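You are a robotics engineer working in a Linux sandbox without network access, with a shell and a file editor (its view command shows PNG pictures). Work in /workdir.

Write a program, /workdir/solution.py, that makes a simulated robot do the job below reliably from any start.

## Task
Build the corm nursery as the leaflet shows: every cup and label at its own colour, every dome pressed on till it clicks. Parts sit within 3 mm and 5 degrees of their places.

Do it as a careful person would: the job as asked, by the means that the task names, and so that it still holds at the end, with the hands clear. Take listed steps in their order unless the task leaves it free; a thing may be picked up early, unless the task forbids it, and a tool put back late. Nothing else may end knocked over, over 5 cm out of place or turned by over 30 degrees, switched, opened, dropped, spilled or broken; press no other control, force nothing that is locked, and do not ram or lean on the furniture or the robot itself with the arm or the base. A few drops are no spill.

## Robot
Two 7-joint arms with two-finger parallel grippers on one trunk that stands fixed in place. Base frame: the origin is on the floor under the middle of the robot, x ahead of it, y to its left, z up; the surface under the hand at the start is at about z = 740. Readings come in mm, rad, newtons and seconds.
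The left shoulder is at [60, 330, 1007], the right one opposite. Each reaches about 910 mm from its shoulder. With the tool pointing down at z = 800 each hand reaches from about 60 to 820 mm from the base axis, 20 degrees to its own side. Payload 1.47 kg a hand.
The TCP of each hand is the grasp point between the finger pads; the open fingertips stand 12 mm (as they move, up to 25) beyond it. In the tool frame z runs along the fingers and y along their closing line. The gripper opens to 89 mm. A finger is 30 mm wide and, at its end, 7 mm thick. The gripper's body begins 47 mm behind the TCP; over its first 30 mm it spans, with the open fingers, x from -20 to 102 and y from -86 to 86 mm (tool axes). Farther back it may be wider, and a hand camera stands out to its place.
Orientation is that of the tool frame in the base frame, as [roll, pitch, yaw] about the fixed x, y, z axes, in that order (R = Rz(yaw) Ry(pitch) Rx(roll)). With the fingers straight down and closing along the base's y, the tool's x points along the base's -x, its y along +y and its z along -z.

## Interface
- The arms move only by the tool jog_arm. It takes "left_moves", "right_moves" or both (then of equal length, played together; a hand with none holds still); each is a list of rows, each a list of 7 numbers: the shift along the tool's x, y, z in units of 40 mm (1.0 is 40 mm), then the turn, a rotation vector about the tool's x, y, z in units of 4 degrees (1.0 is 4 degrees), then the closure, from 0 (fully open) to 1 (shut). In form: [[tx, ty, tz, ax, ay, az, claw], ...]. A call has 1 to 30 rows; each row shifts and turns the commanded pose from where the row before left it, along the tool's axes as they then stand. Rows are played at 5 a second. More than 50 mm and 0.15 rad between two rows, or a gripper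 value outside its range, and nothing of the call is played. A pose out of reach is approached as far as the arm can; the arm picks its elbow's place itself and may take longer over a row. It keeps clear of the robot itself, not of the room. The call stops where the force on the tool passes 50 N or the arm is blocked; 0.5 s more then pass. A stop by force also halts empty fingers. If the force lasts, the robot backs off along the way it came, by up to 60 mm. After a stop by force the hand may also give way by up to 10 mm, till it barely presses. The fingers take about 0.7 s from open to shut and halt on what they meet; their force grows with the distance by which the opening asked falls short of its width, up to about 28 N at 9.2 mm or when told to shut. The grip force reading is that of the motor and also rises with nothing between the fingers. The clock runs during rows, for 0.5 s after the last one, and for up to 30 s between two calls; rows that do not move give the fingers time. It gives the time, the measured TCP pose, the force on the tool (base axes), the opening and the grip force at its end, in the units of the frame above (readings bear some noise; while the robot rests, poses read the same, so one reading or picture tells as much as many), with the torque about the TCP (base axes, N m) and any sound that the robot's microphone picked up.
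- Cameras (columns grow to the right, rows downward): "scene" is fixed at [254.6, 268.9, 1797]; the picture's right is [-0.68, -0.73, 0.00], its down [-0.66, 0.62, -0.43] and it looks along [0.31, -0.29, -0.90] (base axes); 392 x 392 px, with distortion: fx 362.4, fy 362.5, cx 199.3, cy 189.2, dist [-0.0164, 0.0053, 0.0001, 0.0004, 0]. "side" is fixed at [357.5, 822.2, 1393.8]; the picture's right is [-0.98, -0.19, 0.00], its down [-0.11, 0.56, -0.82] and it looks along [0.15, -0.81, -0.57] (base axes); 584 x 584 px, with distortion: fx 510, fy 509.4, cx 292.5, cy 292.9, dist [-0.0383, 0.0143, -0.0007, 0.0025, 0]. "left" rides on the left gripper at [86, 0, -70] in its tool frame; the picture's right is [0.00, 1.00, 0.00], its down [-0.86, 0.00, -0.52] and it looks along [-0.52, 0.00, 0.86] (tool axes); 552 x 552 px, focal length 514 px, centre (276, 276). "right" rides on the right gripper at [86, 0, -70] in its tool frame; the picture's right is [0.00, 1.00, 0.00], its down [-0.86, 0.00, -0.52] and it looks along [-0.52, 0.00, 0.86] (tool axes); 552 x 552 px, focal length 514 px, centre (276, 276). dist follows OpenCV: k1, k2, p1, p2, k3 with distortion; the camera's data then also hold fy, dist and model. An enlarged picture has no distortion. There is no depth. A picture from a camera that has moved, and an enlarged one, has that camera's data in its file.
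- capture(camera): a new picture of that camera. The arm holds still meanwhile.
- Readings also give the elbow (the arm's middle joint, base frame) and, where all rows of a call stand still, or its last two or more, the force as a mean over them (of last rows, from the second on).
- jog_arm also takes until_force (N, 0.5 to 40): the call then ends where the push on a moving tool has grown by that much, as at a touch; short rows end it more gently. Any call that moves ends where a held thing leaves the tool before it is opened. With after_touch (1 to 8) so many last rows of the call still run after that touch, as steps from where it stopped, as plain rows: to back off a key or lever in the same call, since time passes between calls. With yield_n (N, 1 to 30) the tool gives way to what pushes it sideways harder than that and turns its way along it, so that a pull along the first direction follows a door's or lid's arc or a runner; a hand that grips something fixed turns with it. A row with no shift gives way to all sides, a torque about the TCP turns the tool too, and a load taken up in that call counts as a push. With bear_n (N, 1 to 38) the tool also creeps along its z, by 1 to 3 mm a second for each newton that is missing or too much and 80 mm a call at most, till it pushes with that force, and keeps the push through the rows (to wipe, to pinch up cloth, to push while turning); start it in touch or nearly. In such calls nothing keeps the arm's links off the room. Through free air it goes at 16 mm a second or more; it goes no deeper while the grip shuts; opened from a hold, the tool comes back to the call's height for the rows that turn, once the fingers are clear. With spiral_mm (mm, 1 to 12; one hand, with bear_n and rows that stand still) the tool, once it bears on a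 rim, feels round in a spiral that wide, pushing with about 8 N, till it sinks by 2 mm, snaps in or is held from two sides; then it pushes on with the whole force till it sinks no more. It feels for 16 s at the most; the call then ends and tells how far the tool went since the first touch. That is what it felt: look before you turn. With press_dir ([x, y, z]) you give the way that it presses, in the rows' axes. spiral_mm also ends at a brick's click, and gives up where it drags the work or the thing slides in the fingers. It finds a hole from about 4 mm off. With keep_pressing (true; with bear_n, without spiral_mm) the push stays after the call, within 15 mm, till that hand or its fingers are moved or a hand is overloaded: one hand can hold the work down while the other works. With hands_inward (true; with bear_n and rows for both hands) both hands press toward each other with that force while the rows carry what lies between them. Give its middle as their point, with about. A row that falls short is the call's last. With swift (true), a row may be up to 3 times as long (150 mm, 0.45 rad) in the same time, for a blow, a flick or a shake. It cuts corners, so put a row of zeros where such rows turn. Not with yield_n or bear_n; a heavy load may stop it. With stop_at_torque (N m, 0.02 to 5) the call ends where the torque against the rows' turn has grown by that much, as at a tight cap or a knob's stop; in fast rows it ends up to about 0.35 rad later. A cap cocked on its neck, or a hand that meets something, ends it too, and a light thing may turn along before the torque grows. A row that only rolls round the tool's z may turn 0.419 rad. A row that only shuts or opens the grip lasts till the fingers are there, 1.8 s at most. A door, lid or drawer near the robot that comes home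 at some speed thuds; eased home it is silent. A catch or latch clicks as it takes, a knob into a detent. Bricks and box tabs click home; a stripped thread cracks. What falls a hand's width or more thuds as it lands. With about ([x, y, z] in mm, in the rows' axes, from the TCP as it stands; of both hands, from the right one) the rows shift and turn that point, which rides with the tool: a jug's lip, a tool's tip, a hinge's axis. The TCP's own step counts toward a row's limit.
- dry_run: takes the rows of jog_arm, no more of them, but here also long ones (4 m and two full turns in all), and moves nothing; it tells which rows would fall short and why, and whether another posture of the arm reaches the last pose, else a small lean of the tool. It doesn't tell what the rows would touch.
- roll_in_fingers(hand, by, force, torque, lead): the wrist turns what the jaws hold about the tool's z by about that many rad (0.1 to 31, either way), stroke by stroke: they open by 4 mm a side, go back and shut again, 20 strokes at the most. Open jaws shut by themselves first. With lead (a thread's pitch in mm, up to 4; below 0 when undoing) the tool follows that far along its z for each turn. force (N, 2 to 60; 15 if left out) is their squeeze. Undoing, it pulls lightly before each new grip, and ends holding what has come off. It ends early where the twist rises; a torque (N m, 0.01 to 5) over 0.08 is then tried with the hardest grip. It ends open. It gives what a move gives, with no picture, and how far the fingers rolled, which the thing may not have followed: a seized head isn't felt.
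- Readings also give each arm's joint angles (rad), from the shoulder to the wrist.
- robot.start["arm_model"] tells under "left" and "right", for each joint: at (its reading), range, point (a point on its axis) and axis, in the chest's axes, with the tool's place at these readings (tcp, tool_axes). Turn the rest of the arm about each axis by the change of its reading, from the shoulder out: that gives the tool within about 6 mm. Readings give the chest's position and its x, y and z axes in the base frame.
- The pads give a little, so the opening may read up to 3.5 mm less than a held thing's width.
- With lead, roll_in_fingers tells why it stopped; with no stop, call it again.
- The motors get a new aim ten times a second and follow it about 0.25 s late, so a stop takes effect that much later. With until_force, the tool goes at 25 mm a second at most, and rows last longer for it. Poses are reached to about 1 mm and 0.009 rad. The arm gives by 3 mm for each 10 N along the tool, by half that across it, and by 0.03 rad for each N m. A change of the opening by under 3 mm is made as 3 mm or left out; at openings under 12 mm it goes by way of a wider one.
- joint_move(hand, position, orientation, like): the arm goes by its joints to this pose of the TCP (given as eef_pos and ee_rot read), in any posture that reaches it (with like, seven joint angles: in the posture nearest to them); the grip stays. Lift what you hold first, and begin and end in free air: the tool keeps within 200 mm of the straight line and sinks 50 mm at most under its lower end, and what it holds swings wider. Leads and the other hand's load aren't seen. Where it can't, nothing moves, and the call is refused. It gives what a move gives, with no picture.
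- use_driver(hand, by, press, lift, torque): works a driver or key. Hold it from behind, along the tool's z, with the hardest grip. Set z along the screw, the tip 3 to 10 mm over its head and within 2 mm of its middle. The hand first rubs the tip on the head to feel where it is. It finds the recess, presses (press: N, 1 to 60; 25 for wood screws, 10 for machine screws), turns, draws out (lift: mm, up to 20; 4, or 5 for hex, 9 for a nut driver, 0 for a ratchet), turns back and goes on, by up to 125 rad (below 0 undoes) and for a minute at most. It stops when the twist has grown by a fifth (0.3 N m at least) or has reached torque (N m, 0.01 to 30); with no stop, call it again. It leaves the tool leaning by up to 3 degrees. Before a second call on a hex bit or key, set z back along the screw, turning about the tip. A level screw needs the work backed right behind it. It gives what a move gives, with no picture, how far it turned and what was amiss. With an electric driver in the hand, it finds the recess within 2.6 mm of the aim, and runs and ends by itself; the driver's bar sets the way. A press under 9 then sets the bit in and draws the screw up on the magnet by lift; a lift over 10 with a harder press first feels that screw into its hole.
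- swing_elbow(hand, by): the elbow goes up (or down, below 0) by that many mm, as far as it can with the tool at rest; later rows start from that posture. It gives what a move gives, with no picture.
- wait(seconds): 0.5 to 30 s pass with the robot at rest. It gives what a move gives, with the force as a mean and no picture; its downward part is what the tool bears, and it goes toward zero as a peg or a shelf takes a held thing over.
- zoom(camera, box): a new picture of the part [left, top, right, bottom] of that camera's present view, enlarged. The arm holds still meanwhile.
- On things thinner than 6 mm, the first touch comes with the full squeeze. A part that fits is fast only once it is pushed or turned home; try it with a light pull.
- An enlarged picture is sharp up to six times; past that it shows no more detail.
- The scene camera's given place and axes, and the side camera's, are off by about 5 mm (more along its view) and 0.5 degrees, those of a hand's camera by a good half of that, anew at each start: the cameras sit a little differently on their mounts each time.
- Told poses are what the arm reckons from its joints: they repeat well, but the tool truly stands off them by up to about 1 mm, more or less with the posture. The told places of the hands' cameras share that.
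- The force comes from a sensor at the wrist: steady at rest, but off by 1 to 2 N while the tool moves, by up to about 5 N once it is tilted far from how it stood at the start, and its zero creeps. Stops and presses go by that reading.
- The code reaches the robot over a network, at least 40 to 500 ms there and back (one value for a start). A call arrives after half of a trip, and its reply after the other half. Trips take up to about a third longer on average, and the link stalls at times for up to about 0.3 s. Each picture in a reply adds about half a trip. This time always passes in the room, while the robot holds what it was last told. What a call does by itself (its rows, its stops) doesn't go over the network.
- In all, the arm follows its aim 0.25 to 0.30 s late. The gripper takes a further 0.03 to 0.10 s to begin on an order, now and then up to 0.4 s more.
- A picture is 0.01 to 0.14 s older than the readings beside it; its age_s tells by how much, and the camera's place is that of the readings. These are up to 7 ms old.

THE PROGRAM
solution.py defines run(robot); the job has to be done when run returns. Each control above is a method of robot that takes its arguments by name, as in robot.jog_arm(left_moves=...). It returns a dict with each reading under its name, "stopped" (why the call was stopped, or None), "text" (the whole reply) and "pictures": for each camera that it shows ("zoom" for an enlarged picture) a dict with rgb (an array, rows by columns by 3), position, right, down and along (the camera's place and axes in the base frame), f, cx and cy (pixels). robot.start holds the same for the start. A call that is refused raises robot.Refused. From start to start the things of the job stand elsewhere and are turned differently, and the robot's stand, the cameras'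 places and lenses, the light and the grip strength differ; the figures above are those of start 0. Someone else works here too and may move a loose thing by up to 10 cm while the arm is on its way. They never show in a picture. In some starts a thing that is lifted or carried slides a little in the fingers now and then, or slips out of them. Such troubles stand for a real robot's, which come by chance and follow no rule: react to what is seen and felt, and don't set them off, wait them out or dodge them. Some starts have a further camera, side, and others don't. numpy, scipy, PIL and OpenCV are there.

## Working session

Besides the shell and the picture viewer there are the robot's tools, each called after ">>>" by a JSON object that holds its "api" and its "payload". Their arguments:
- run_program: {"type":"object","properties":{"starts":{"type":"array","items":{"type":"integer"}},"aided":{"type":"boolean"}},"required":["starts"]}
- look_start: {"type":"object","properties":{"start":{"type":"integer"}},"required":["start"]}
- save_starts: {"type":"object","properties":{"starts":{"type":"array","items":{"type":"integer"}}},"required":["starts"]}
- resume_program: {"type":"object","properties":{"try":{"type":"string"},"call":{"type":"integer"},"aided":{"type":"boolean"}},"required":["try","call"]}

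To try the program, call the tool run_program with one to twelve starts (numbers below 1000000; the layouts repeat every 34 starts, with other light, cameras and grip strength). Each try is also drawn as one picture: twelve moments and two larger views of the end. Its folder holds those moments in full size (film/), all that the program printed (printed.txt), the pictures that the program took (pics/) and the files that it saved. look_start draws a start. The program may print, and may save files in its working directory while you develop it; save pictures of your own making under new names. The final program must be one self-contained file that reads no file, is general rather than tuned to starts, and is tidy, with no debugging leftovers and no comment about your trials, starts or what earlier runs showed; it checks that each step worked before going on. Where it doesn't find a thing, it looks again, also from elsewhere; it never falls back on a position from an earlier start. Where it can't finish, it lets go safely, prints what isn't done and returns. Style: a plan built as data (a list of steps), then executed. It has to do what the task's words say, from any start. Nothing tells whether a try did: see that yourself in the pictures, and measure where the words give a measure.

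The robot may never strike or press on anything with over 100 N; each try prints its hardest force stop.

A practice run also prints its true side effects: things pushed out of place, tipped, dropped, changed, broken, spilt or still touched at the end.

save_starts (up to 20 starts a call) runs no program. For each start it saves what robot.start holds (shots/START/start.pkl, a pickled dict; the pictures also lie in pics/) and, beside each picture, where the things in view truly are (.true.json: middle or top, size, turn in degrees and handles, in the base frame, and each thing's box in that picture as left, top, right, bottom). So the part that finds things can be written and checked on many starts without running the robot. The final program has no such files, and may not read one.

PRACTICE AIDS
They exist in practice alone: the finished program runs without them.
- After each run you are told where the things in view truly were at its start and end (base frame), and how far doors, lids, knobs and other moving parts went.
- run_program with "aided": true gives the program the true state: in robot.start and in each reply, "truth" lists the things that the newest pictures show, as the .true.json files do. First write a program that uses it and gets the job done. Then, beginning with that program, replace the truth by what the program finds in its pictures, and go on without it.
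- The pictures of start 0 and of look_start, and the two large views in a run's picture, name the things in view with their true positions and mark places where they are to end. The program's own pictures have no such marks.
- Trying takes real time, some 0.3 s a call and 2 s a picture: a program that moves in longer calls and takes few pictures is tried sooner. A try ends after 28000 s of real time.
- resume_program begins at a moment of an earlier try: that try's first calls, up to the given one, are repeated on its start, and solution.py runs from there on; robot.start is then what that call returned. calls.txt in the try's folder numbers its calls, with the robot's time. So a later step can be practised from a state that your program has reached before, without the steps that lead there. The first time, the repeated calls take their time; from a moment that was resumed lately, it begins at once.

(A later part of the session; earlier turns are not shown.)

```bash
cd /workdir && cat src/g_job.py dev/debug.py dev/show.py dev/offline.py dev/build.sh dev/t9.py dev/t7.py
```

```text
# ---------------------------------------------------------------- the job

DECK_FOOT = BASE_FLOOR + LEG_SHOULDER
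CUP_FOOT = DECK_FOOT + DECK_PLATE - CUP_FLANGE


@dataclass(frozen=True)
class Step:
    """A part and its seat, in the frame of the nursery's base."""
    name: str
    kind: str
    seat: tuple
    colour: str = None


STEPS = [
    *[Step(f"leg {n}", "leg", (x, y, BASE_FLOOR)) for n, (x, y) in enumerate(PEGS, 1)],
    Step("deck", "deck", (0, 0, DECK_FOOT)),
    *[Step(f"{colour} cup {n}", "cup", (x, y, CUP_FOOT), colour)
      for colour, row in RINGS.items() for n, (x, y) in enumerate(row, 1)],
    *[Step(f"dome on {colour} cup {n}", "dome", (x, y, CUP_FOOT + CUP_STEP))
      for colour, row in RINGS.items() for n, (x, y) in enumerate(row, 1)],
    *[Step(f"{colour} label", "label", (x, y, DECK_FOOT + DECK_PLATE), colour) for colour, (x, y) in SOCKETS.items()],
]
SURVEY_SPOTS = ((470, 330, 21), (720, 330, 30), (710, 50, 30), (470, 50, 21))
SURVEY_HEIGHT = 1250.0
MOUNT_VIEWS = ((-50, 40), (0, 20), (50, 40), (0, 55))


@dataclass
class Way:
    """Which arm takes which part, and how its hand stands at either end."""
    cost: float
    arm: Arm
    part: Thing
    tilt: float
    pick_yaw: float
    put_yaw: float


class Builder:
    """Keeps track of the table and does the steps."""

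    def __init__(self, robot):
        self.arms = [Arm(robot, side) for side in ("left", "right")]
        self.views, self.tints = {}, {}
        self.base, self.stand, self.loose, self.done = None, None, [], []
        self.clutter = Relief(np.full(MAP_SHAPE, TABLE))

    # ---- what stands where

    def seat(self, step):
        return self.base.carry(Thing(vec(*step.seat), kind=step.kind, colour=step.colour))

    def fitted(self):
        return [self.seat(step) for step in self.done]

    def things(self, but=None):
        return [thing for thing in (self.base, self.stand, *self.loose, *self.fitted()) if thing not in (None, but)]

    def has_deck(self):
        return any(step.kind == "deck" for step in self.done)

    def look(self, arm):
        view = arm.look()
        if arm in self.tints:
            view.shades = colours(view, self.tints[arm])
        return view

    def all_views(self):
        return [view for views in self.views.values() for view in views]

    def take_postures(self):
        for arm in self.arms:
            arm.take_posture(arm.rest)

    def scan(self):
        """Takes pictures of the whole table from above."""
        for arm in self.arms:
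            self.use(arm)
            self.views[arm] = []
            for x, y, tilt in SURVEY_SPOTS:
                self.travel(arm, aimed_at(vec(x, arm.sign * y, SURVEY_HEIGHT), 0, 0, tilt))
                self.views[arm].append(arm.look())
            self.tints[arm] = wood_tint(self.views[arm])
            for view in self.views[arm]:
                view.shades = colours(view, self.tints[arm])

    def measure_mounts(self):
        wood, _, purple, grey = mosaic(self.all_views(), TABLE + DECK_PLATE)
        deck = find_deck(wood, purple, grey)
        for arm in reversed(self.arms):
            self.use(arm)
            views = []
            for side, tilt in MOUNT_VIEWS:
                poses = (aimed_at(deck.place, 290, arm.bearing(deck.place) + side * 0.97 ** n, tilt + 2 * n) for n in range(15))
                for pose in [pose for pose in poses if arm.reaches(pose)][:1]:
                    arm.move(pose)
                    views.append(arm.look())
            arm.mount_error = measure_mount(views, deck)
            for view in self.views[arm]:
                view.set_mount(arm.mount_error)

    def take_stock(self):
        """Finds all things in the pictures of the last scan."""
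        views = self.all_views()
        wanted = Counter((step.kind, step.colour) for step in STEPS if step not in self.done)
        wood, green, purple, grey = mosaic(views, TABLE + BASE_FLOOR)
        self.base = confirm(views, find_green_plate("base", wood, green), 5, 3)
        self.stand = confirm(views, find_green_plate("stand", wood, green), 4, 4)
        self.loose = [confirm(views, find_deck(wood, purple, grey), 6, 3)]
        self.loose += find_round_parts(views, wanted, self.things())
        self.loose += find_labels(views, self.stand, [colour for colour in SOCKETS if wanted["label", colour]])
        self.clutter = Relief.of_clutter(find_clutter(views, self.things()))

    # ---- moving about

    def use(self, arm):
        """Takes the other arm out of the way."""
        for other in self.arms:
            if other is not arm and np.linalg.norm(other.tool.place - other.rest.place) > 20:
                self.travel(other, other.rest)

    def rise_needed(self, arm, poses, margin):
        """How far the poses must rise for the hand and its load to pass over everything."""
        points = hand_points(arm.opening)
        if arm.held:
            points = np.vstack([points, underside(arm.held)])
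        points = np.vstack([pose.point(points) for pose in poses])
        return max(Relief.of_things(self.things()).overlap(points, margin), self.clutter.overlap(points, 0) - margin)

    def travel(self, arm, goal):
        """Goes up, across and down to the goal."""
        start = arm.aim
        level = min(start.place[2], goal.place[2])
        ends = [pose.moved(UP * (level - pose.place[2])) for pose in (start, goal)]
        level += max(self.rise_needed(arm, [ends[0], *arm.path(*ends, step=12.0)], 22) + 18, 0)
        arm.move(*[pose.moved(UP * max(level - pose.place[2], 0)) for pose in (start, goal)], goal)

    def hover(self, arm, pose, least):
        """Travels to where the hand stands clear above the pose, and takes a picture there."""
        self.travel(arm, arm.within_reach(pose.moved(UP * max(least, self.rise_needed(arm, [pose], 14) + 14))))
        return self.look(arm)

    # ---- one part

    def choose_way(self, step):
        seat, ways = self.seat(step), []
        around_seat = Relief.of_things(self.things())
        parts = [(part, Relief.of_things(self.things(but=part))) for part in self.loose
                 if (part.kind, part.colour) == (step.kind, step.colour)]
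        for arm in self.arms:
            for tilt in TILTS:
                put_cost, put_yaw = best_side(arm, seat, tilt, RELEASE_GAP, around_seat, self.clutter)
                for part, around_part in parts if put_cost < np.inf else ():
                    pick_cost, pick_yaw = best_side(arm, part, tilt, APPROACH_GAP, around_part, self.clutter)
                    cost = pick_cost + put_cost + tilt / 12 + arm.sign * -part.place[1] / 1000
                    ways.append(Way(cost, arm, part, tilt, pick_yaw, put_yaw))
        if not parts:
            raise Trouble("the part wasn't found")
        way = min(ways, key=lambda way: way.cost, default=None)
        if way is None or way.cost == np.inf:
            raise Trouble("no hand gets both to the part and to its seat")
        return way

    def look_closely(self, view, part):
        others = [thing for thing in self.things(but=part) if apart(thing, part) < 130]
        if part.kind == "label":
            stand = locate(view, self.stand, 6, 4, [part, *[other for other in others if other.kind == "label"]])
            fit = settle(view, stand.carry(self.stand.relate(part)), (1.5, 1.5, 0, 0, 0, 2), others)
        else:
            fit = locate(view, part, 8, 3 * (part.kind == "deck"), others)
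        if fit.match < 0.35 or likeness(view, fit) < 0.3:
            raise Trouble(f"the {part.kind} isn't where it was")
        return fit

    def pick(self, way):
        arm, handling = way.arm, HANDLING[way.part.kind]
        self.use(arm)
        arm.claw = 0.0
        view = self.hover(arm, grip_pose(way.part, way.pick_yaw, way.tilt), 45)
        part = self.look_closely(view, way.part)
        pose = grip_pose(part, way.pick_yaw + wrap(part.yaw - way.part.yaw), way.tilt)
        arm.claw = 1 - (handling.width + APPROACH_GAP) / FULL_OPENING
        height = arm.aim.place[2] - pose.place[2]
        arm.move(pose.moved(UP * height))
        if arm.lower(height, 5.0, 5.0):
            raise Trouble(f"the hand met something on its way to the {part.kind}")
        arm.set_opening(0)
        if abs(arm.opening - handling.width + 1.0) > 3.0:
            raise Trouble(f"the fingers didn't close on the {part.kind}")
        self.loose.remove(way.part)
        held = arm.tool.relate(part)
        arm.held = held.moved((0, -held.point((handling.centre, 0, handling.low))[1], 0))

    def measure_load(self, view, arm):
        load = arm.load
        pivot = load.point((HANDLING[load.kind].centre, 0, HANDLING[load.kind].low + 6))
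        fit = settle(view, load, (2, 0.5, 2, 0.7, 1.5, 1.0 * (load.kind == "deck")), frame=arm.tool.axes, pivot=pivot)
        arm.held = arm.tool.relate(fit)

    def measure_seat(self, view, step, load):
        others = [load, *self.fitted()]
        if step.kind == "deck":
            return self.seat(step)
        if step.kind == "leg":
            self.base = locate(view, self.base, 6, 0, others)
            seat = self.seat(step)
            peg = locate(view, replace(seat, kind="peg"), 3, 0, others)
            self.base = self.base.moved(peg.place - seat.place)
            return self.seat(step)
        deck = next(thing for thing in others if thing.kind == "deck")
        fit = locate(view, deck, 6, 2, [other for other in others if other is not deck])
        self.base = fit.carry(deck.relate(self.base))
        if step.kind == "dome":
            seat = self.seat(step)
            cup = Thing(seat.place - UP * CUP_STEP, kind="cup")
            return seat.moved(settle(view, cup, (1, 1, 0, 0, 0, 0), [load]).place - cup.place)
        return self.seat(step)

    def put(self, way, step):
        arm, handling = way.arm, HANDLING[step.kind]
        pose = grip_pose(self.seat(step), way.put_yaw, way.tilt)
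        view = self.hover(arm, pose.moved(turn(UP, way.put_yaw) @ vec(-22, 0, 0)), handling.entry + 12)
        self.measure_load(view, arm)
        seat = self.measure_seat(view, step, arm.load)
        spin = arm.load.yaw - seat.yaw
        spin = spin if handling.sides is ALL_ROUND else 180 * round(spin / 180)
        goal = replace(seat, axes=turn(UP, spin) @ seat.axes).carry(arm.held.inverse())
        height = arm.aim.place[2] - goal.place[2]
        arm.move(goal.moved(UP * height))
        if arm.lower(height - handling.entry - 6, 5.0, 5.0):
            raise Trouble(f"the {step.kind} met something above its seat")
        arm.move(goal.moved(UP * (handling.entry + 6)).moved((goal.place - arm.tool.place) * (0.6, 0.6, 0)))
        arm.lower(handling.entry + 8, 2.0, 4.0)
        for _ in range(3):
            arm.press(handling.push, 8)
            if arm.tool.place[2] - goal.place[2] < 1.5:
                break
        arm.set_opening(handling.width + RELEASE_GAP)
        arm.held = None
        if step.kind == "deck":
            self.base = replace(self.base, axes=turn(UP, spin) @ self.base.axes)
        self.done.append(step)
        arm.move(arm.aim.moved(UP * (self.rise_needed(arm, [arm.aim], 10) + 14)))
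        arm.claw = 0.0
        view = self.hover(arm, pose, 45)
        part = self.seat(step)
        settle(view, part, (2, 2, 2, 3, 3, 3 * (handling.sides is not ALL_ROUND)), [thing for thing in self.fitted()[:-1]])

    def fit(self, step):
        way = self.choose_way(step)
        self.pick(way)
        self.put(way, step)


def run(robot):
    builder = Builder(robot)
    builder.take_postures()
    builder.scan()
    builder.measure_mounts()
    builder.take_stock()
    for step in STEPS:
        builder.fit(step)
    builder.use(None)


# ================================================================ development aids
import pickle, time, traceback
np.set_printoptions(precision=2, suppress=True, linewidth=200)
LOG, FITS = [], []
_file = open('dbg.txt', 'w')
def dbg(*a):
    print(*a, file=_file, flush=True)
def P(p): return f'({p.place[0]:.1f} {p.place[1]:.1f} {p.place[2]:.1f} yaw {p.yaw:.1f} lean {min(p.lean,180-p.lean):.1f})'
_look = Arm.look
def look(self):
    r = self.robot.capture(camera=self.side); picture = r['pictures'][self.side]
    v = View(picture, Fingers(self.tool.place, self.tool.axes, opening=self.opening), self.mount_error); v.n = len(LOG)
    h = self.held
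    LOG.append(dict(side=self.side, picture=picture, tool=(self.tool.place, self.tool.axes), opening=self.opening, err=self.mount_error,
                    truth=r.get('truth'), held=h and (h.place, h.axes, h.kind, h.colour), stage=STAGE[0]))
    dbg(f'  look {v.n} {self.side} {P(self.tool)}')
    return v
Arm.look = look
STAGE = ['']
_jog = Arm.jog
def jog(self, poses, **o):
    s = _jog(self, poses, **o); r = self.reply
    extra = [l for l in r['text'].split('\n') if l and not l.startswith(('left_', 'right_', 'chest', 't:', 'left joints allow', 'right joints allow', 'truth'))]
    if o or extra or len(poses) == 3 and poses[0] is poses[2] or np.linalg.norm(self.tool.place-self.aim.place) > 2:
        dbg(f"    t{r['t']:.0f} {len(poses)}r { {k:v for k,v in o.items() if k!='press_dir'} } {P(self.tool)} off {self.tool.place-poses[-1].place} F {r[self.side+'_force']} op {self.opening} {[e[:260] for e in extra]}")
    return s
Arm.jog = jog
_settle = settle
QUIET = [False]
def settle(view, thing, play, others=(), frame=np.eye(3), pivot=None):
    f = _settle(view, thing, play, others, frame, pivot)
    if not QUIET[0] and hasattr(view, 'n'):
        sw = np.degrees(Rotation.from_matrix(f.axes @ thing.axes.T).as_rotvec()) @ frame
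        dbg(f'    fit v{view.n} {thing.kind} {P(f)} d {(f.place-thing.place)@frame} r {sw} m {f.match:.2f}')
        FITS.append((view.n, f.kind, f.place, f.axes, [(o.kind, o.place, o.axes) for o in others], thing.place, thing.axes))
    return f
def _wrap(name, quiet=False, after=None):
    if not hasattr(Builder, name): return
    old = getattr(Builder, name)
    def new(self, *a, **k):
        was = QUIET[0]; QUIET[0] = quiet or was; STAGE[0] = name; t0 = time.process_time()
        dbg(f'{name} {[x.name for x in a if isinstance(x, Step)] or ""}')
        try: r = old(self, *a, **k)
        except Trouble as e:
            dbg(f'!! {name}: {e}'); raise
        finally: QUIET[0] = was
        if after: after(self, r)
        return r
    setattr(Builder, name, new)
_wrap('scan', True)
_wrap('measure_mounts', True, lambda b, r: dbg([a.mount_error for a in b.arms]))
_wrap('take_stock', True, lambda b, r: dbg('; '.join(f'{t.kind}{(t.colour or "")[:1]} {t.place[0]:.0f},{t.place[1]:.0f} {t.match:.2f}' for t in b.things())))
_wrap('choose_way', False, lambda b, w: dbg(f'  {w.arm.side} cost {w.cost:.1f} {P(w.part)} tilt {w.tilt} yaws {wrap(w.pick_yaw):.0f} {wrap(w.put_yaw):.0f}'))
for _n in ('pick', 'put', 'check', 'recover', 'set_down', 'inspect', 'stand_up'): _wrap(_n)
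_run = run
def run(robot):
    try: _run(robot)
    except Exception:
        dbg(traceback.format_exc()); print(traceback.format_exc()[-600:])
    for e in LOG:
        e['picture'] = dict(e['picture']); e['picture']['rgb'] = cv2.imencode('.png', e['picture']['rgb'])[1]
    pickle.dump((LOG, FITS), open('log.pkl', 'wb'))
exec(open('/workdir/dev/offline.py').read())
def loadrun(run):
    d=glob.glob(f'/workdir/runs/{run}*')[-1]; LOG,FITS=pickle.load(open(d+'/log.pkl','rb'))
    for e in LOG: e['picture']['rgb']=cv2.imdecode(e['picture']['rgb'],1)
    return LOG,FITS
def overlay(LOG,FITS,n,s=1,plain=False):
    v=logview(LOG[n]); im=cv2.resize(v.picture['rgb'][...,::-1],None,fx=s,fy=s,interpolation=cv2.INTER_CUBIC).copy()
    if im.mean()<90: im=np.clip(255*(im/255.)**0.75,0,255).astype(np.uint8)
    for k,kind,p,a,oth,p0,a0 in FITS:
        if k==n and not plain:
            try: draw(im,v,Thing(p,a,kind),[Thing(op,oa,ok) for ok,op,oa in oth],s=s)
            except Exception as e: print(e)
    cv2.putText(im,f'{n} {LOG[n]["stage"]}',(4,16),0,0.5,(0,255,255),1)
    return im
if __name__=='__main__' and len(sys.argv)>2:
    LOG,FITS=loadrun(sys.argv[1]); ns=[int(x) for x in sys.argv[2].split(',')]
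    cols=int(sys.argv[3]) if len(sys.argv)>3 else 3
    sheet([overlay(LOG,FITS,n,plain=len(sys.argv)>4) for n in ns],'/workdir/tmp/a.png',cols)
import sys,glob,json,re,pickle,time
sys.path.insert(0,'/workdir/dev')
src=''.join(open(f).read() for f in sorted(glob.glob('/workdir/src/[a-z]_*.py')))
exec(compile(src,'sol','exec'))
from sheet import sheet
np.set_printoptions(precision=2,suppress=True,linewidth=200)
def load(png):
    p={k:(np.array(v) if isinstance(v,list) else v) for k,v in json.load(open(png[:-4]+'.json')).items()}
    p['rgb']=cv2.imread(png)[...,::-1].copy(); return p
def mkview(p,err=np.zeros(6),opening=89.):
    t=Pose(vec(*p['position']),np.array([p['right'],p['down'],p['along']]).T).carry(CAMERA.inverse())
    v=View(p,Fingers(t.place,t.axes,opening=opening),err); v.picture=p; return v
def draw(im,view,thing,others=(),col=(0,255,255),s=1,text=None):
    l,n=view.outline(thing,others)
    for u,v in view.project(thing.point(l))*s:
        im[int(v),int(u)]=col
        if s>1: im[int(v)-1:int(v)+1,int(u)-1:int(u)+1]=col
    if text is not None:
        u,v=view.project(thing.place)*s; cv2.putText(im,text,(int(u)+10,int(v)-10),0,0.4,col,1)
def logview(e,err=None):
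    v=View(e['picture'],Fingers(*e['tool'],opening=e['opening']),e.get('err',np.zeros(6)) if err is None else err); v.picture=e['picture']; return v
#!/bin/sh
cd /workdir; cat src/[a-z]_*.py "$@" > solution.py; python3 -c "import ast;ast.parse(open('solution.py').read())"
__name__='x'; exec(open('/workdir/dev/t7.py').read())
out=[]
for n,T,views in surveys():
    t0=time.time()
    w,g,p,gr=mosaic(views,TABLE+6)
    base=confirm(views,find_green_plate('base',g,142,75,3),5,3); stand=confirm(views,find_green_plate('stand',g,18,50,5),4,4); deck=confirm(views,find_deck(w,p,gr),6,3)
    F=find_round_parts(views,Counter({('cup','white'):4,('cup','purple'):4,('dome',None):7,('leg',None):5}),[base,stand,deck])+find_labels(views,stand,('white','purple'))
    cl=find_clutter(views,F+[base,stand,deck]); txt=''
    for f in sorted([base,stand,deck]+F,key=lambda f:(f.kind,str(f.colour))):
        t=min(T,key=lambda t:np.hypot(*(f.place[:2]-t['centre'][:2]))); d=np.hypot(*(f.place[:2]-t['centre'][:2]))
        ok=f.kind in t['name'] and (f.colour or '') in t['name'] and d<5
        txt+=f' {f.kind[:2]}{(f.colour or "")[:1]}{f.match:.2f}'+(f'[{d:.1f}]' if ok else '?')
    print(n,round(time.time()-t0,1),len(F),txt)
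    m=np.dstack([w,g,p,gr])@np.array([[40,80,130],[0,200,0],[255,0,160],[200,200,200]]); m[cl>0]=m[cl>0]*0.5+(0,0,127); out.append(m[::-1,::-1].astype(np.uint8))
sheet(out[:9],'tmp/a.png',3,size=(495,300))
exec(open('/workdir/dev/offline.py').read())
def truth(n):
    T={}
    for f in glob.glob(f'shots/{n%34}/pics/*.true.json'):
        for t in json.load(open(f))['things']: T[(t['name'],tuple(t['centre']))]=t
    return list(T.values())
def surveys():
    for run in sorted(glob.glob('runs/011_*')+glob.glob('runs/013_*')):
        n=int(run.split('start')[1]); T=truth(n); d=[t for t in T if t['name']=='cup deck'][0]
        deck=Thing(vec(*d['centre'][:2],740),turn(UP,d['yaw']),'deck'); views=[]
        for h in('left','right'):
            if '011' in run: V=[mkview(load(f)) for f in sorted(glob.glob(f'{run}/pics/*_{h}.png'))[1:]]
            else: V=[logview(e) for e in pickle.load(open(run+'/log.pkl','rb')) if e['side']==h]
            e=measure_mount(V[4:8],deck); tint=wood_tint(V[:4])
            for v in V[:4]: v.set_mount(e); v.shades=colours(v,tint); views.append(v)
        yield n,T,views
if __name__=='__main__':
  for n,T,views in surveys():
    t0=time.time(); C=[]
    for v in views:
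        for c in round_candidates(v,v.shades):
            if not any(o.kind==c.kind and o.colour==c.colour and apart(o,c)<6 for o in C): C.append(c)
    t1=time.time()
    F=[confirm(views,c,5) for c in C]
    print(n,len(C),round(t1-t0,1),round(time.time()-t1,1))
    for kind,col in(('cup','white'),('cup','purple'),('dome',None),('leg',None)):
        L=sorted([f for f in F if f.kind==kind and f.colour==col],key=lambda f:-f.match); txt=''; S=[]
        for f in L:
            if f.match<0.3 or any(apart(f,o)<5 for o in S): continue
            S.append(f)
            t=min(T,key=lambda t:np.hypot(*(f.place[:2]-t['centre'][:2]))); d=np.hypot(*(f.place[:2]-t['centre'][:2]))
            ok=kind in t['name'] and (col or '') in t['name'] and d<5
            txt+=f' {f.match:.2f}'+(f'[{d:.1f}]' if ok else f'({t["name"].split()[-1]})' if d<35 else f'@{f.place[0]:.0f},{f.place[1]:.0f}')
        print('  ',kind,col,txt)
```

View /workdir/start0/pics/000_side.png

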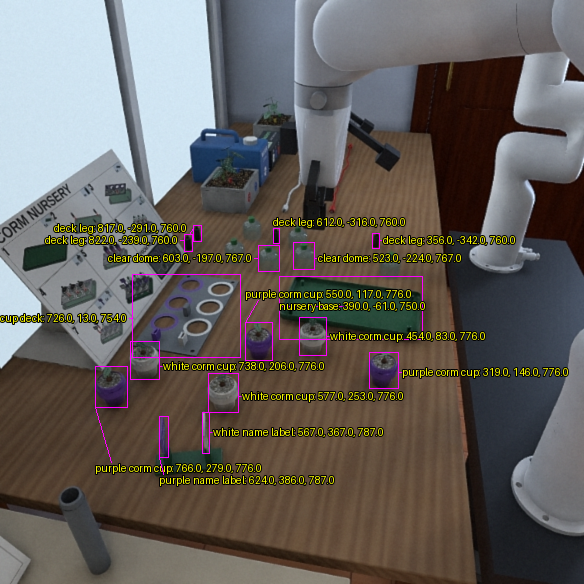

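```bash
cd /workdir && cut -c1-230 runs/014_start8/dbg.txt | sed -n '20,48p;105,175p'; ls runs/014_start8; tail -3 runs/014_start8/calls.txt | cut -c1-200
```

```text
take_stock 
base 550,1 0.69; stand 453,412 0.90; deck 723,0 0.92; cupp 593,215 0.86; cupw 352,106 0.83; cupw 529,312 0.82; cupp 396,231 0.82; cupw 693,184 0.79; cupp 704,321 0.77; leg 645,-290 0.75; dome 417,-197 0.73; leg 501,-379 0.72; dome
choose_way ['leg 1']
  right cost 2.0 (501.2 -379.3 740.0 yaw 0.0 lean 0.0) tilt 20 yaws 0 0
pick 
  look 16 right (495.0 -378.9 826.3 yaw -0.1 lean 19.8)
    fit v16 leg (501.4 -378.9 740.0 yaw -0.0 lean 0.0) d [ 0.17 -0.17 -0.  ] r [ 0.  0. -0.] m 0.91
    t105 3r {} (495.9 -378.4 826.6 yaw -0.1 lean 19.9) off [-0.04  0.53  0.11] F [0.3, -0.1, 0.2] op 33.6 []
    t108 9r {'until_force': 5.0} (495.6 -378.2 781.6 yaw -0.1 lean 19.9) off [-0.33  0.52 -0.06] F [0.1, 0.1, -0.2] op 33.6 []
    t110 3r {} (495.2 -378.4 781.3 yaw -0.1 lean 19.9) off [-0.73  0.32 -0.36] F [0.7, 0.3, 0.0] op 16.0 []
put ['leg 1']
  look 17 right (576.4 -120.7 814.7 yaw -0.1 lean 19.8)
    fit v17 leg (582.5 -120.5 772.9 yaw -0.0 lean 0.2) d [-0.23 -0.26  0.45] r [-0.02  0.29 -0.  ] m 0.85
    fit v17 base (549.9 0.0 740.0 yaw 90.1 lean 0.0) d [ 0.35 -0.24  0.  ] r [-0. -0. -0.] m 0.89
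    fit v17 peg (603.7 -120.6 746.0 yaw 90.1 lean 0.0) d [ 0.12 -0.09  0.  ] r [-0.  0.  0.] m 0.92
    t115 3r {} (597.4 -120.4 814.6 yaw -0.2 lean 19.6) off [-0.35  0.39 -0.45] F [0.2, 0.3, -0.2] op 16.0 []
    t116 2r {'until_force': 5.0} (597.7 -120.5 808.1 yaw -0.2 lean 19.7) off [0.09 0.14 0.45] F [0.2, 0.2, -0.1] op 16.0 []
    t118 3r {} (598.4 -121.2 807.8 yaw -0.2 lean 19.6) off [ 0.63 -0.23 -0.03] F [0.8, 0.5, -0.3] op 16.0 []
    t120 11r {'until_force': 4.0} (598.1 -121.0 798.7 yaw -0.2 lean 19.6) off [ 0.08  0.06 12.88] F [0.1, 0.7, -0.1] op 16.0 ["stopped in row 7 (right hand): the force on the tool changed by as much as was asked; the commanded pos
    t122 8r {'bear_n': 10} (598.1 -121.0 787.4 yaw -0.3 lean 19.9) off [  0.    0.  -11.3] F [-5.4, -2.0, 10.5] op 16.0 []
    t125 3r {} (598.0 -121.0 787.5 yaw -0.3 lean 19.9) off [-0.1  0.   0.1] F [0.3, 0.3, 0.1] op 24.3 []
    t127 4r {} (597.6 -121.0 822.4 yaw -0.3 lean 19.9) off [-0.5   0.   -6.11] F [0.4, 0.4, -0.1] op 24.3 []
    t128 5r {} (599.3 -120.2 829.0 yaw 0.2 lean 20.0) off [ 0.62 -0.02 -3.61] F [0.5, 0.4, -0.3] op 89.0 []
  look 18 right (599.3 -120.2 829.0 yaw 0.2 lean 20.0)
    fit v18 leg (603.0 -121.0 746.2 yaw 90.1 lean 0.1) d [-0.68 -0.4   0.16] r [-0.03  0.08  0.  ] m 0.91
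choose_way ['leg 2']
  right cost 2.0 (751.8 -370.0 740.0 yaw 0.0 lean 0.0) tilt 20 yaws 0 0
pick 
    t133 13r {} (746.0 -370.2 824.5 yaw 0.2 lean 20.0) off [-0.29 -0.17 -2.11] F [0.6, 0.5, -0.3] op 89.0 []
    fit v26 leg (475.4 114.2 773.4 yaw 20.1 lean 0.0) d [-0.33 -0.21  0.52] r [-0.02  0.13 -0.  ] m 0.80
    fit v26 base (549.7 0.8 740.0 yaw 90.1 lean 0.0) d [ 0.23 -0.06  0.  ] r [ 0. -0. -0.] m 0.95
    fit v26 peg (495.3 121.7 746.0 yaw 90.1 lean 0.0) d [ 0.13 -0.14  0.  ] r [-0. -0.  0.] m 0.90
    t212 3r {} (489.4 119.0 812.5 yaw 20.0 lean 19.9) off [ 0.09 -0.28 -1.03] F [0.4, 0.2, -0.5] op 16.0 []
    t213 2r {'until_force': 5.0} (489.4 119.0 805.8 yaw 20.0 lean 19.9) off [ 0.05 -0.17  0.19] F [-0.1, 0.2, -0.1] op 16.0 []
    t215 3r {} (489.3 118.9 805.9 yaw 20.0 lean 19.9) off [ 0.04 -0.55 -0.12] F [-0.2, 0.1, -0.2] op 16.0 []
    t218 11r {'until_force': 4.0} (489.4 119.2 785.5 yaw 20.0 lean 19.9) off [ 0.12 -0.03  1.53] F [0.2, 0.3, 0.3] op 16.0 ["stopped in row 11 (right hand): the force on the tool changed by as much as was asked; the commanded pose
    t220 8r {'bear_n': 10} (489.5 119.4 785.5 yaw 20.0 lean 20.0) off [0.1 0.2 0. ] F [-3.3, -4.0, 9.4] op 16.0 []
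    t222 3r {} (489.6 119.2 785.5 yaw 20.0 lean 19.9) off [ 0.1 -0.2  0. ] F [1.0, -0.3, -0.1] op 23.7 []
    t224 4r {} (489.1 119.7 822.1 yaw 20.1 lean 19.9) off [-0.4   0.3  -6.45] F [0.3, 0.1, -0.4] op 23.7 []
    t226 5r {} (490.5 119.4 828.6 yaw 20.1 lean 19.9) off [ 0.25  0.43 -4.01] F [0.1, 0.2, -0.4] op 89.0 []
  look 27 right (490.5 119.4 828.6 yaw 20.1 lean 19.9)
    fit v27 leg (495.5 122.4 745.5 yaw 90.1 lean 0.4) d [ 0.2   0.76 -0.52] r [ 0.36 -0.18 -0.  ] m 0.82
choose_way ['deck']
  left cost 0.7 (723.1 0.2 740.0 yaw -89.9 lean 0.0) tilt 8 yaws 0 0
pick 
    t233 28r {} (479.0 -600.5 1147.3 yaw -20.1 lean 0.1) off [-1.  -0.5 -2.7] F [-0.1, 0.2, -0.4] op 89.0 []
    t239 27r {} (721.9 17.0 818.0 yaw 0.3 lean 7.8) off [ 1.07  1.81 -1.84] F [-0.1, 0.1, -0.5] op 89.0 []
  look 28 left (721.9 17.0 818.0 yaw 0.3 lean 7.8)
    fit v28 deck (722.3 0.1 740.0 yaw -89.9 lean 0.0) d [-0.11 -0.1  -0.  ] r [-0.   -0.   -0.04] m 0.95
    t241 3r {} (720.7 16.5 818.4 yaw 0.3 lean 7.8) off [ 0.64  1.41 -0.7 ] F [0.2, 0.1, -0.5] op 38.1 []
    t244 9r {'until_force': 5.0} (720.6 16.0 773.9 yaw 0.3 lean 7.8) off [ 0.28  0.34 -0.65] F [0.0, 0.3, -0.8] op 38.1 []
    t246 3r {} (720.8 16.1 774.1 yaw 0.4 lean 7.8) off [ 0.48  0.44 -0.45] F [-0.2, 0.5, 0.0] op 19.8 []
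put ['deck']
  look 29 left (526.1 -14.5 834.4 yaw 0.3 lean 7.8)
    fit v29 deck (527.6 -29.4 800.1 yaw -89.9 lean 0.1) d [ 0.04 -0.05  0.21] r [ 0.05  0.06 -0.16] m 0.95
    t252 2r {'until_force': 5.0} (548.2 15.6 825.9 yaw 0.3 lean 7.8) off [ 0.03  0.05 -0.14] F [-0.1, 0.2, -1.4] op 19.8 []
    t254 3r {} (548.4 15.7 826.3 yaw 0.3 lean 7.8) off [0.6  0.01 0.01] F [0.0, 0.3, -1.6] op 19.8 []
    t256 9r {'until_force': 4.0} (547.8 15.4 811.1 yaw 0.3 lean 7.9) off [-0.24 -0.29  1.8 ] F [0.1, 0.2, -0.1] op 19.8 ["stopped in row 9 (left hand): the force on the tool changed by as much as was asked; the commanded pose now 
    t259 8r {'bear_n': 10} (547.9 15.3 811.1 yaw 0.3 lean 7.9) off [ 0.1 -0.1  0. ] F [-2.6, 1.6, 9.1] op 19.8 []
    t261 3r {} (547.9 15.3 811.2 yaw 0.3 lean 7.9) off [0.  0.  0.1] F [-0.1, 0.3, -0.5] op 28.5 []
    t262 4r {} (547.4 15.7 839.1 yaw 0.3 lean 7.9) off [-0.5   0.4  -6.44] F [-0.3, 0.1, -0.6] op 28.5 []
    t264 5r {} (547.0 -13.8 852.8 yaw 0.1 lean 8.0) off [-0.22  0.5  -4.04] F [0.0, 0.1, -0.6] op 89.0 []
  look 30 left (547.0 -13.8 852.8 yaw 0.1 lean 8.0)
    fit v30 deck (550.1 0.5 777.1 yaw -89.8 lean 0.3) d [ 0.63 -0.25  0.08] r [ 0.03 -0.27  0.13] m 0.89
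choose_way ['white cup 1']
  left cost -0.1 (529.2 311.9 740.0 yaw -0.0 lean 0.0) tilt 0 yaws 0 -60
pick 
  look 31 left (528.1 311.1 836.1 yaw 0.3 lean 0.1)
    fit v31 cup (528.5 311.8 740.0 yaw -0.0 lean 0.0) d [ 0.34 -0.16 -0.  ] r [-0.  0. -0.] m 0.85
    t271 3r {} (528.1 311.1 836.1 yaw 0.3 lean 0.1) off [-0.39 -0.67 -0.61] F [-0.2, 0.3, -0.3] op 67.8 []
    t274 9r {'until_force': 5.0} (528.0 311.9 790.9 yaw 0.3 lean 0.1) off [-0.33  0.4  -0.98] F [-0.1, 0.3, 0.0] op 67.8 []
    t276 3r {} (528.0 311.8 791.1 yaw 0.3 lean 0.1) off [-0.33  0.3  -0.78] F [-0.2, 0.2, 0.0] op 49.3 []
put ['white cup 1']
  look 32 left (502.5 69.4 864.4 yaw -59.8 lean 0.2)
    fit v32 cup (502.5 69.6 813.1 yaw -60.1 lean 0.4) d [-0.64 -0.05  0.2 ] r [-0.03 -0.39 -0.  ] m 0.76
    fit v32 deck (550.1 0.3 777.0 yaw -89.8 lean 0.0) d [ 0.15  0.15 -0.  ] r [-0.   -0.    0.13] m 0.97
    t282 3r {} (513.8 50.3 864.6 yaw -59.4 lean 0.1) off [ 0.06 -0.06 -0.85] F [-0.3, 0.3, -0.7] op 49.3 []
    t284 6r {'until_force': 5.0} (514.5 50.2 837.9 yaw -59.4 lean 0.1) off [ 0.74 -0.13 -0.06] F [-0.2, 0.3, -0.9] op 49.3 []
    t285 3r {} (514.5 50.2 837.8 yaw -59.4 lean 0.1) off [ 1.21 -0.25 -0.5 ] F [-0.1, 0.3, -0.6] op 49.3 []
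    t289 18r {'until_force': 4.0} (513.7 50.2 804.4 yaw -59.4 lean 0.1) off [-0.07 -0.15  1.3 ] F [-0.7, 0.1, 0.7] op 49.3 []
    t292 8r {'bear_n': 6} (514.7 50.0 804.2 yaw -59.5 lean 0.2) off [ 0.93 -0.35  1.1 ] F [-1.4, 0.2, 4.8] op 49.3 []
    t294 3r {} (514.6 50.2 804.2 yaw -59.4 lean 0.1) off [-0.1  0.2  0. ] F [-0.2, 0.2, -0.4] op 57.9 []
    t295 4r {} (513.4 50.4 858.1 yaw -59.4 lean 0.1) off [-1.3   0.4  -3.18] F [-0.1, 0.3, -0.3] op 57.9 []
  look 33 left (513.1 50.8 859.6 yaw -59.9 lean 0.0)
    fit v33 cup (514.6 50.3 752.6 yaw -89.8 lean 0.5) d [ 0.68  0.04 -1.37] r [ 0.49  0.23 -0.  ] m 0.83
choose_way ['white cup 2']
  right cost 0.3 (351.8 106.5 740.0 yaw -0.0 lean 0.0) tilt 0 yaws 10 50
pick 
    t304 24r {} (477.8 598.7 1151.0 yaw 20.2 lean 0.1) off [-2.2 -1.3  1. ] F [-0.3, 0.2, -0.4] op 89.0 []
    t310 28r {} (353.2 106.1 833.2 yaw 9.6 lean 0.4) off [ 1.39 -0.36 -3.92] F [-0.1, 0.0, -0.4] op 89.0 []
  look 34 right (353.2 106.1 833.2 yaw 9.6 lean 0.4)
    fit v34 cup (347.4 110.8 740.0 yaw -0.0 lean 0.0) d [-0.13  0.05  0.  ] r [0. 0. 0.] m 0.03
!! pick: the cup isn't where it was
Traceback (most recent call last):
  File "solution.py", line 1205, in run
    try: _run(robot)
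         ~~~~^^^^^^^
  File "solution.py", line 1145, in run
    builder.fit(step)
    ~~~~~~~~~~~^^^^^^
calls.txt
dbg.txt
film
film.png
log.pkl
pics
printed.txt
solution.py
136 304.0 s jog_arm
137 310.5 s jog_arm
138 310.7 s capture
```

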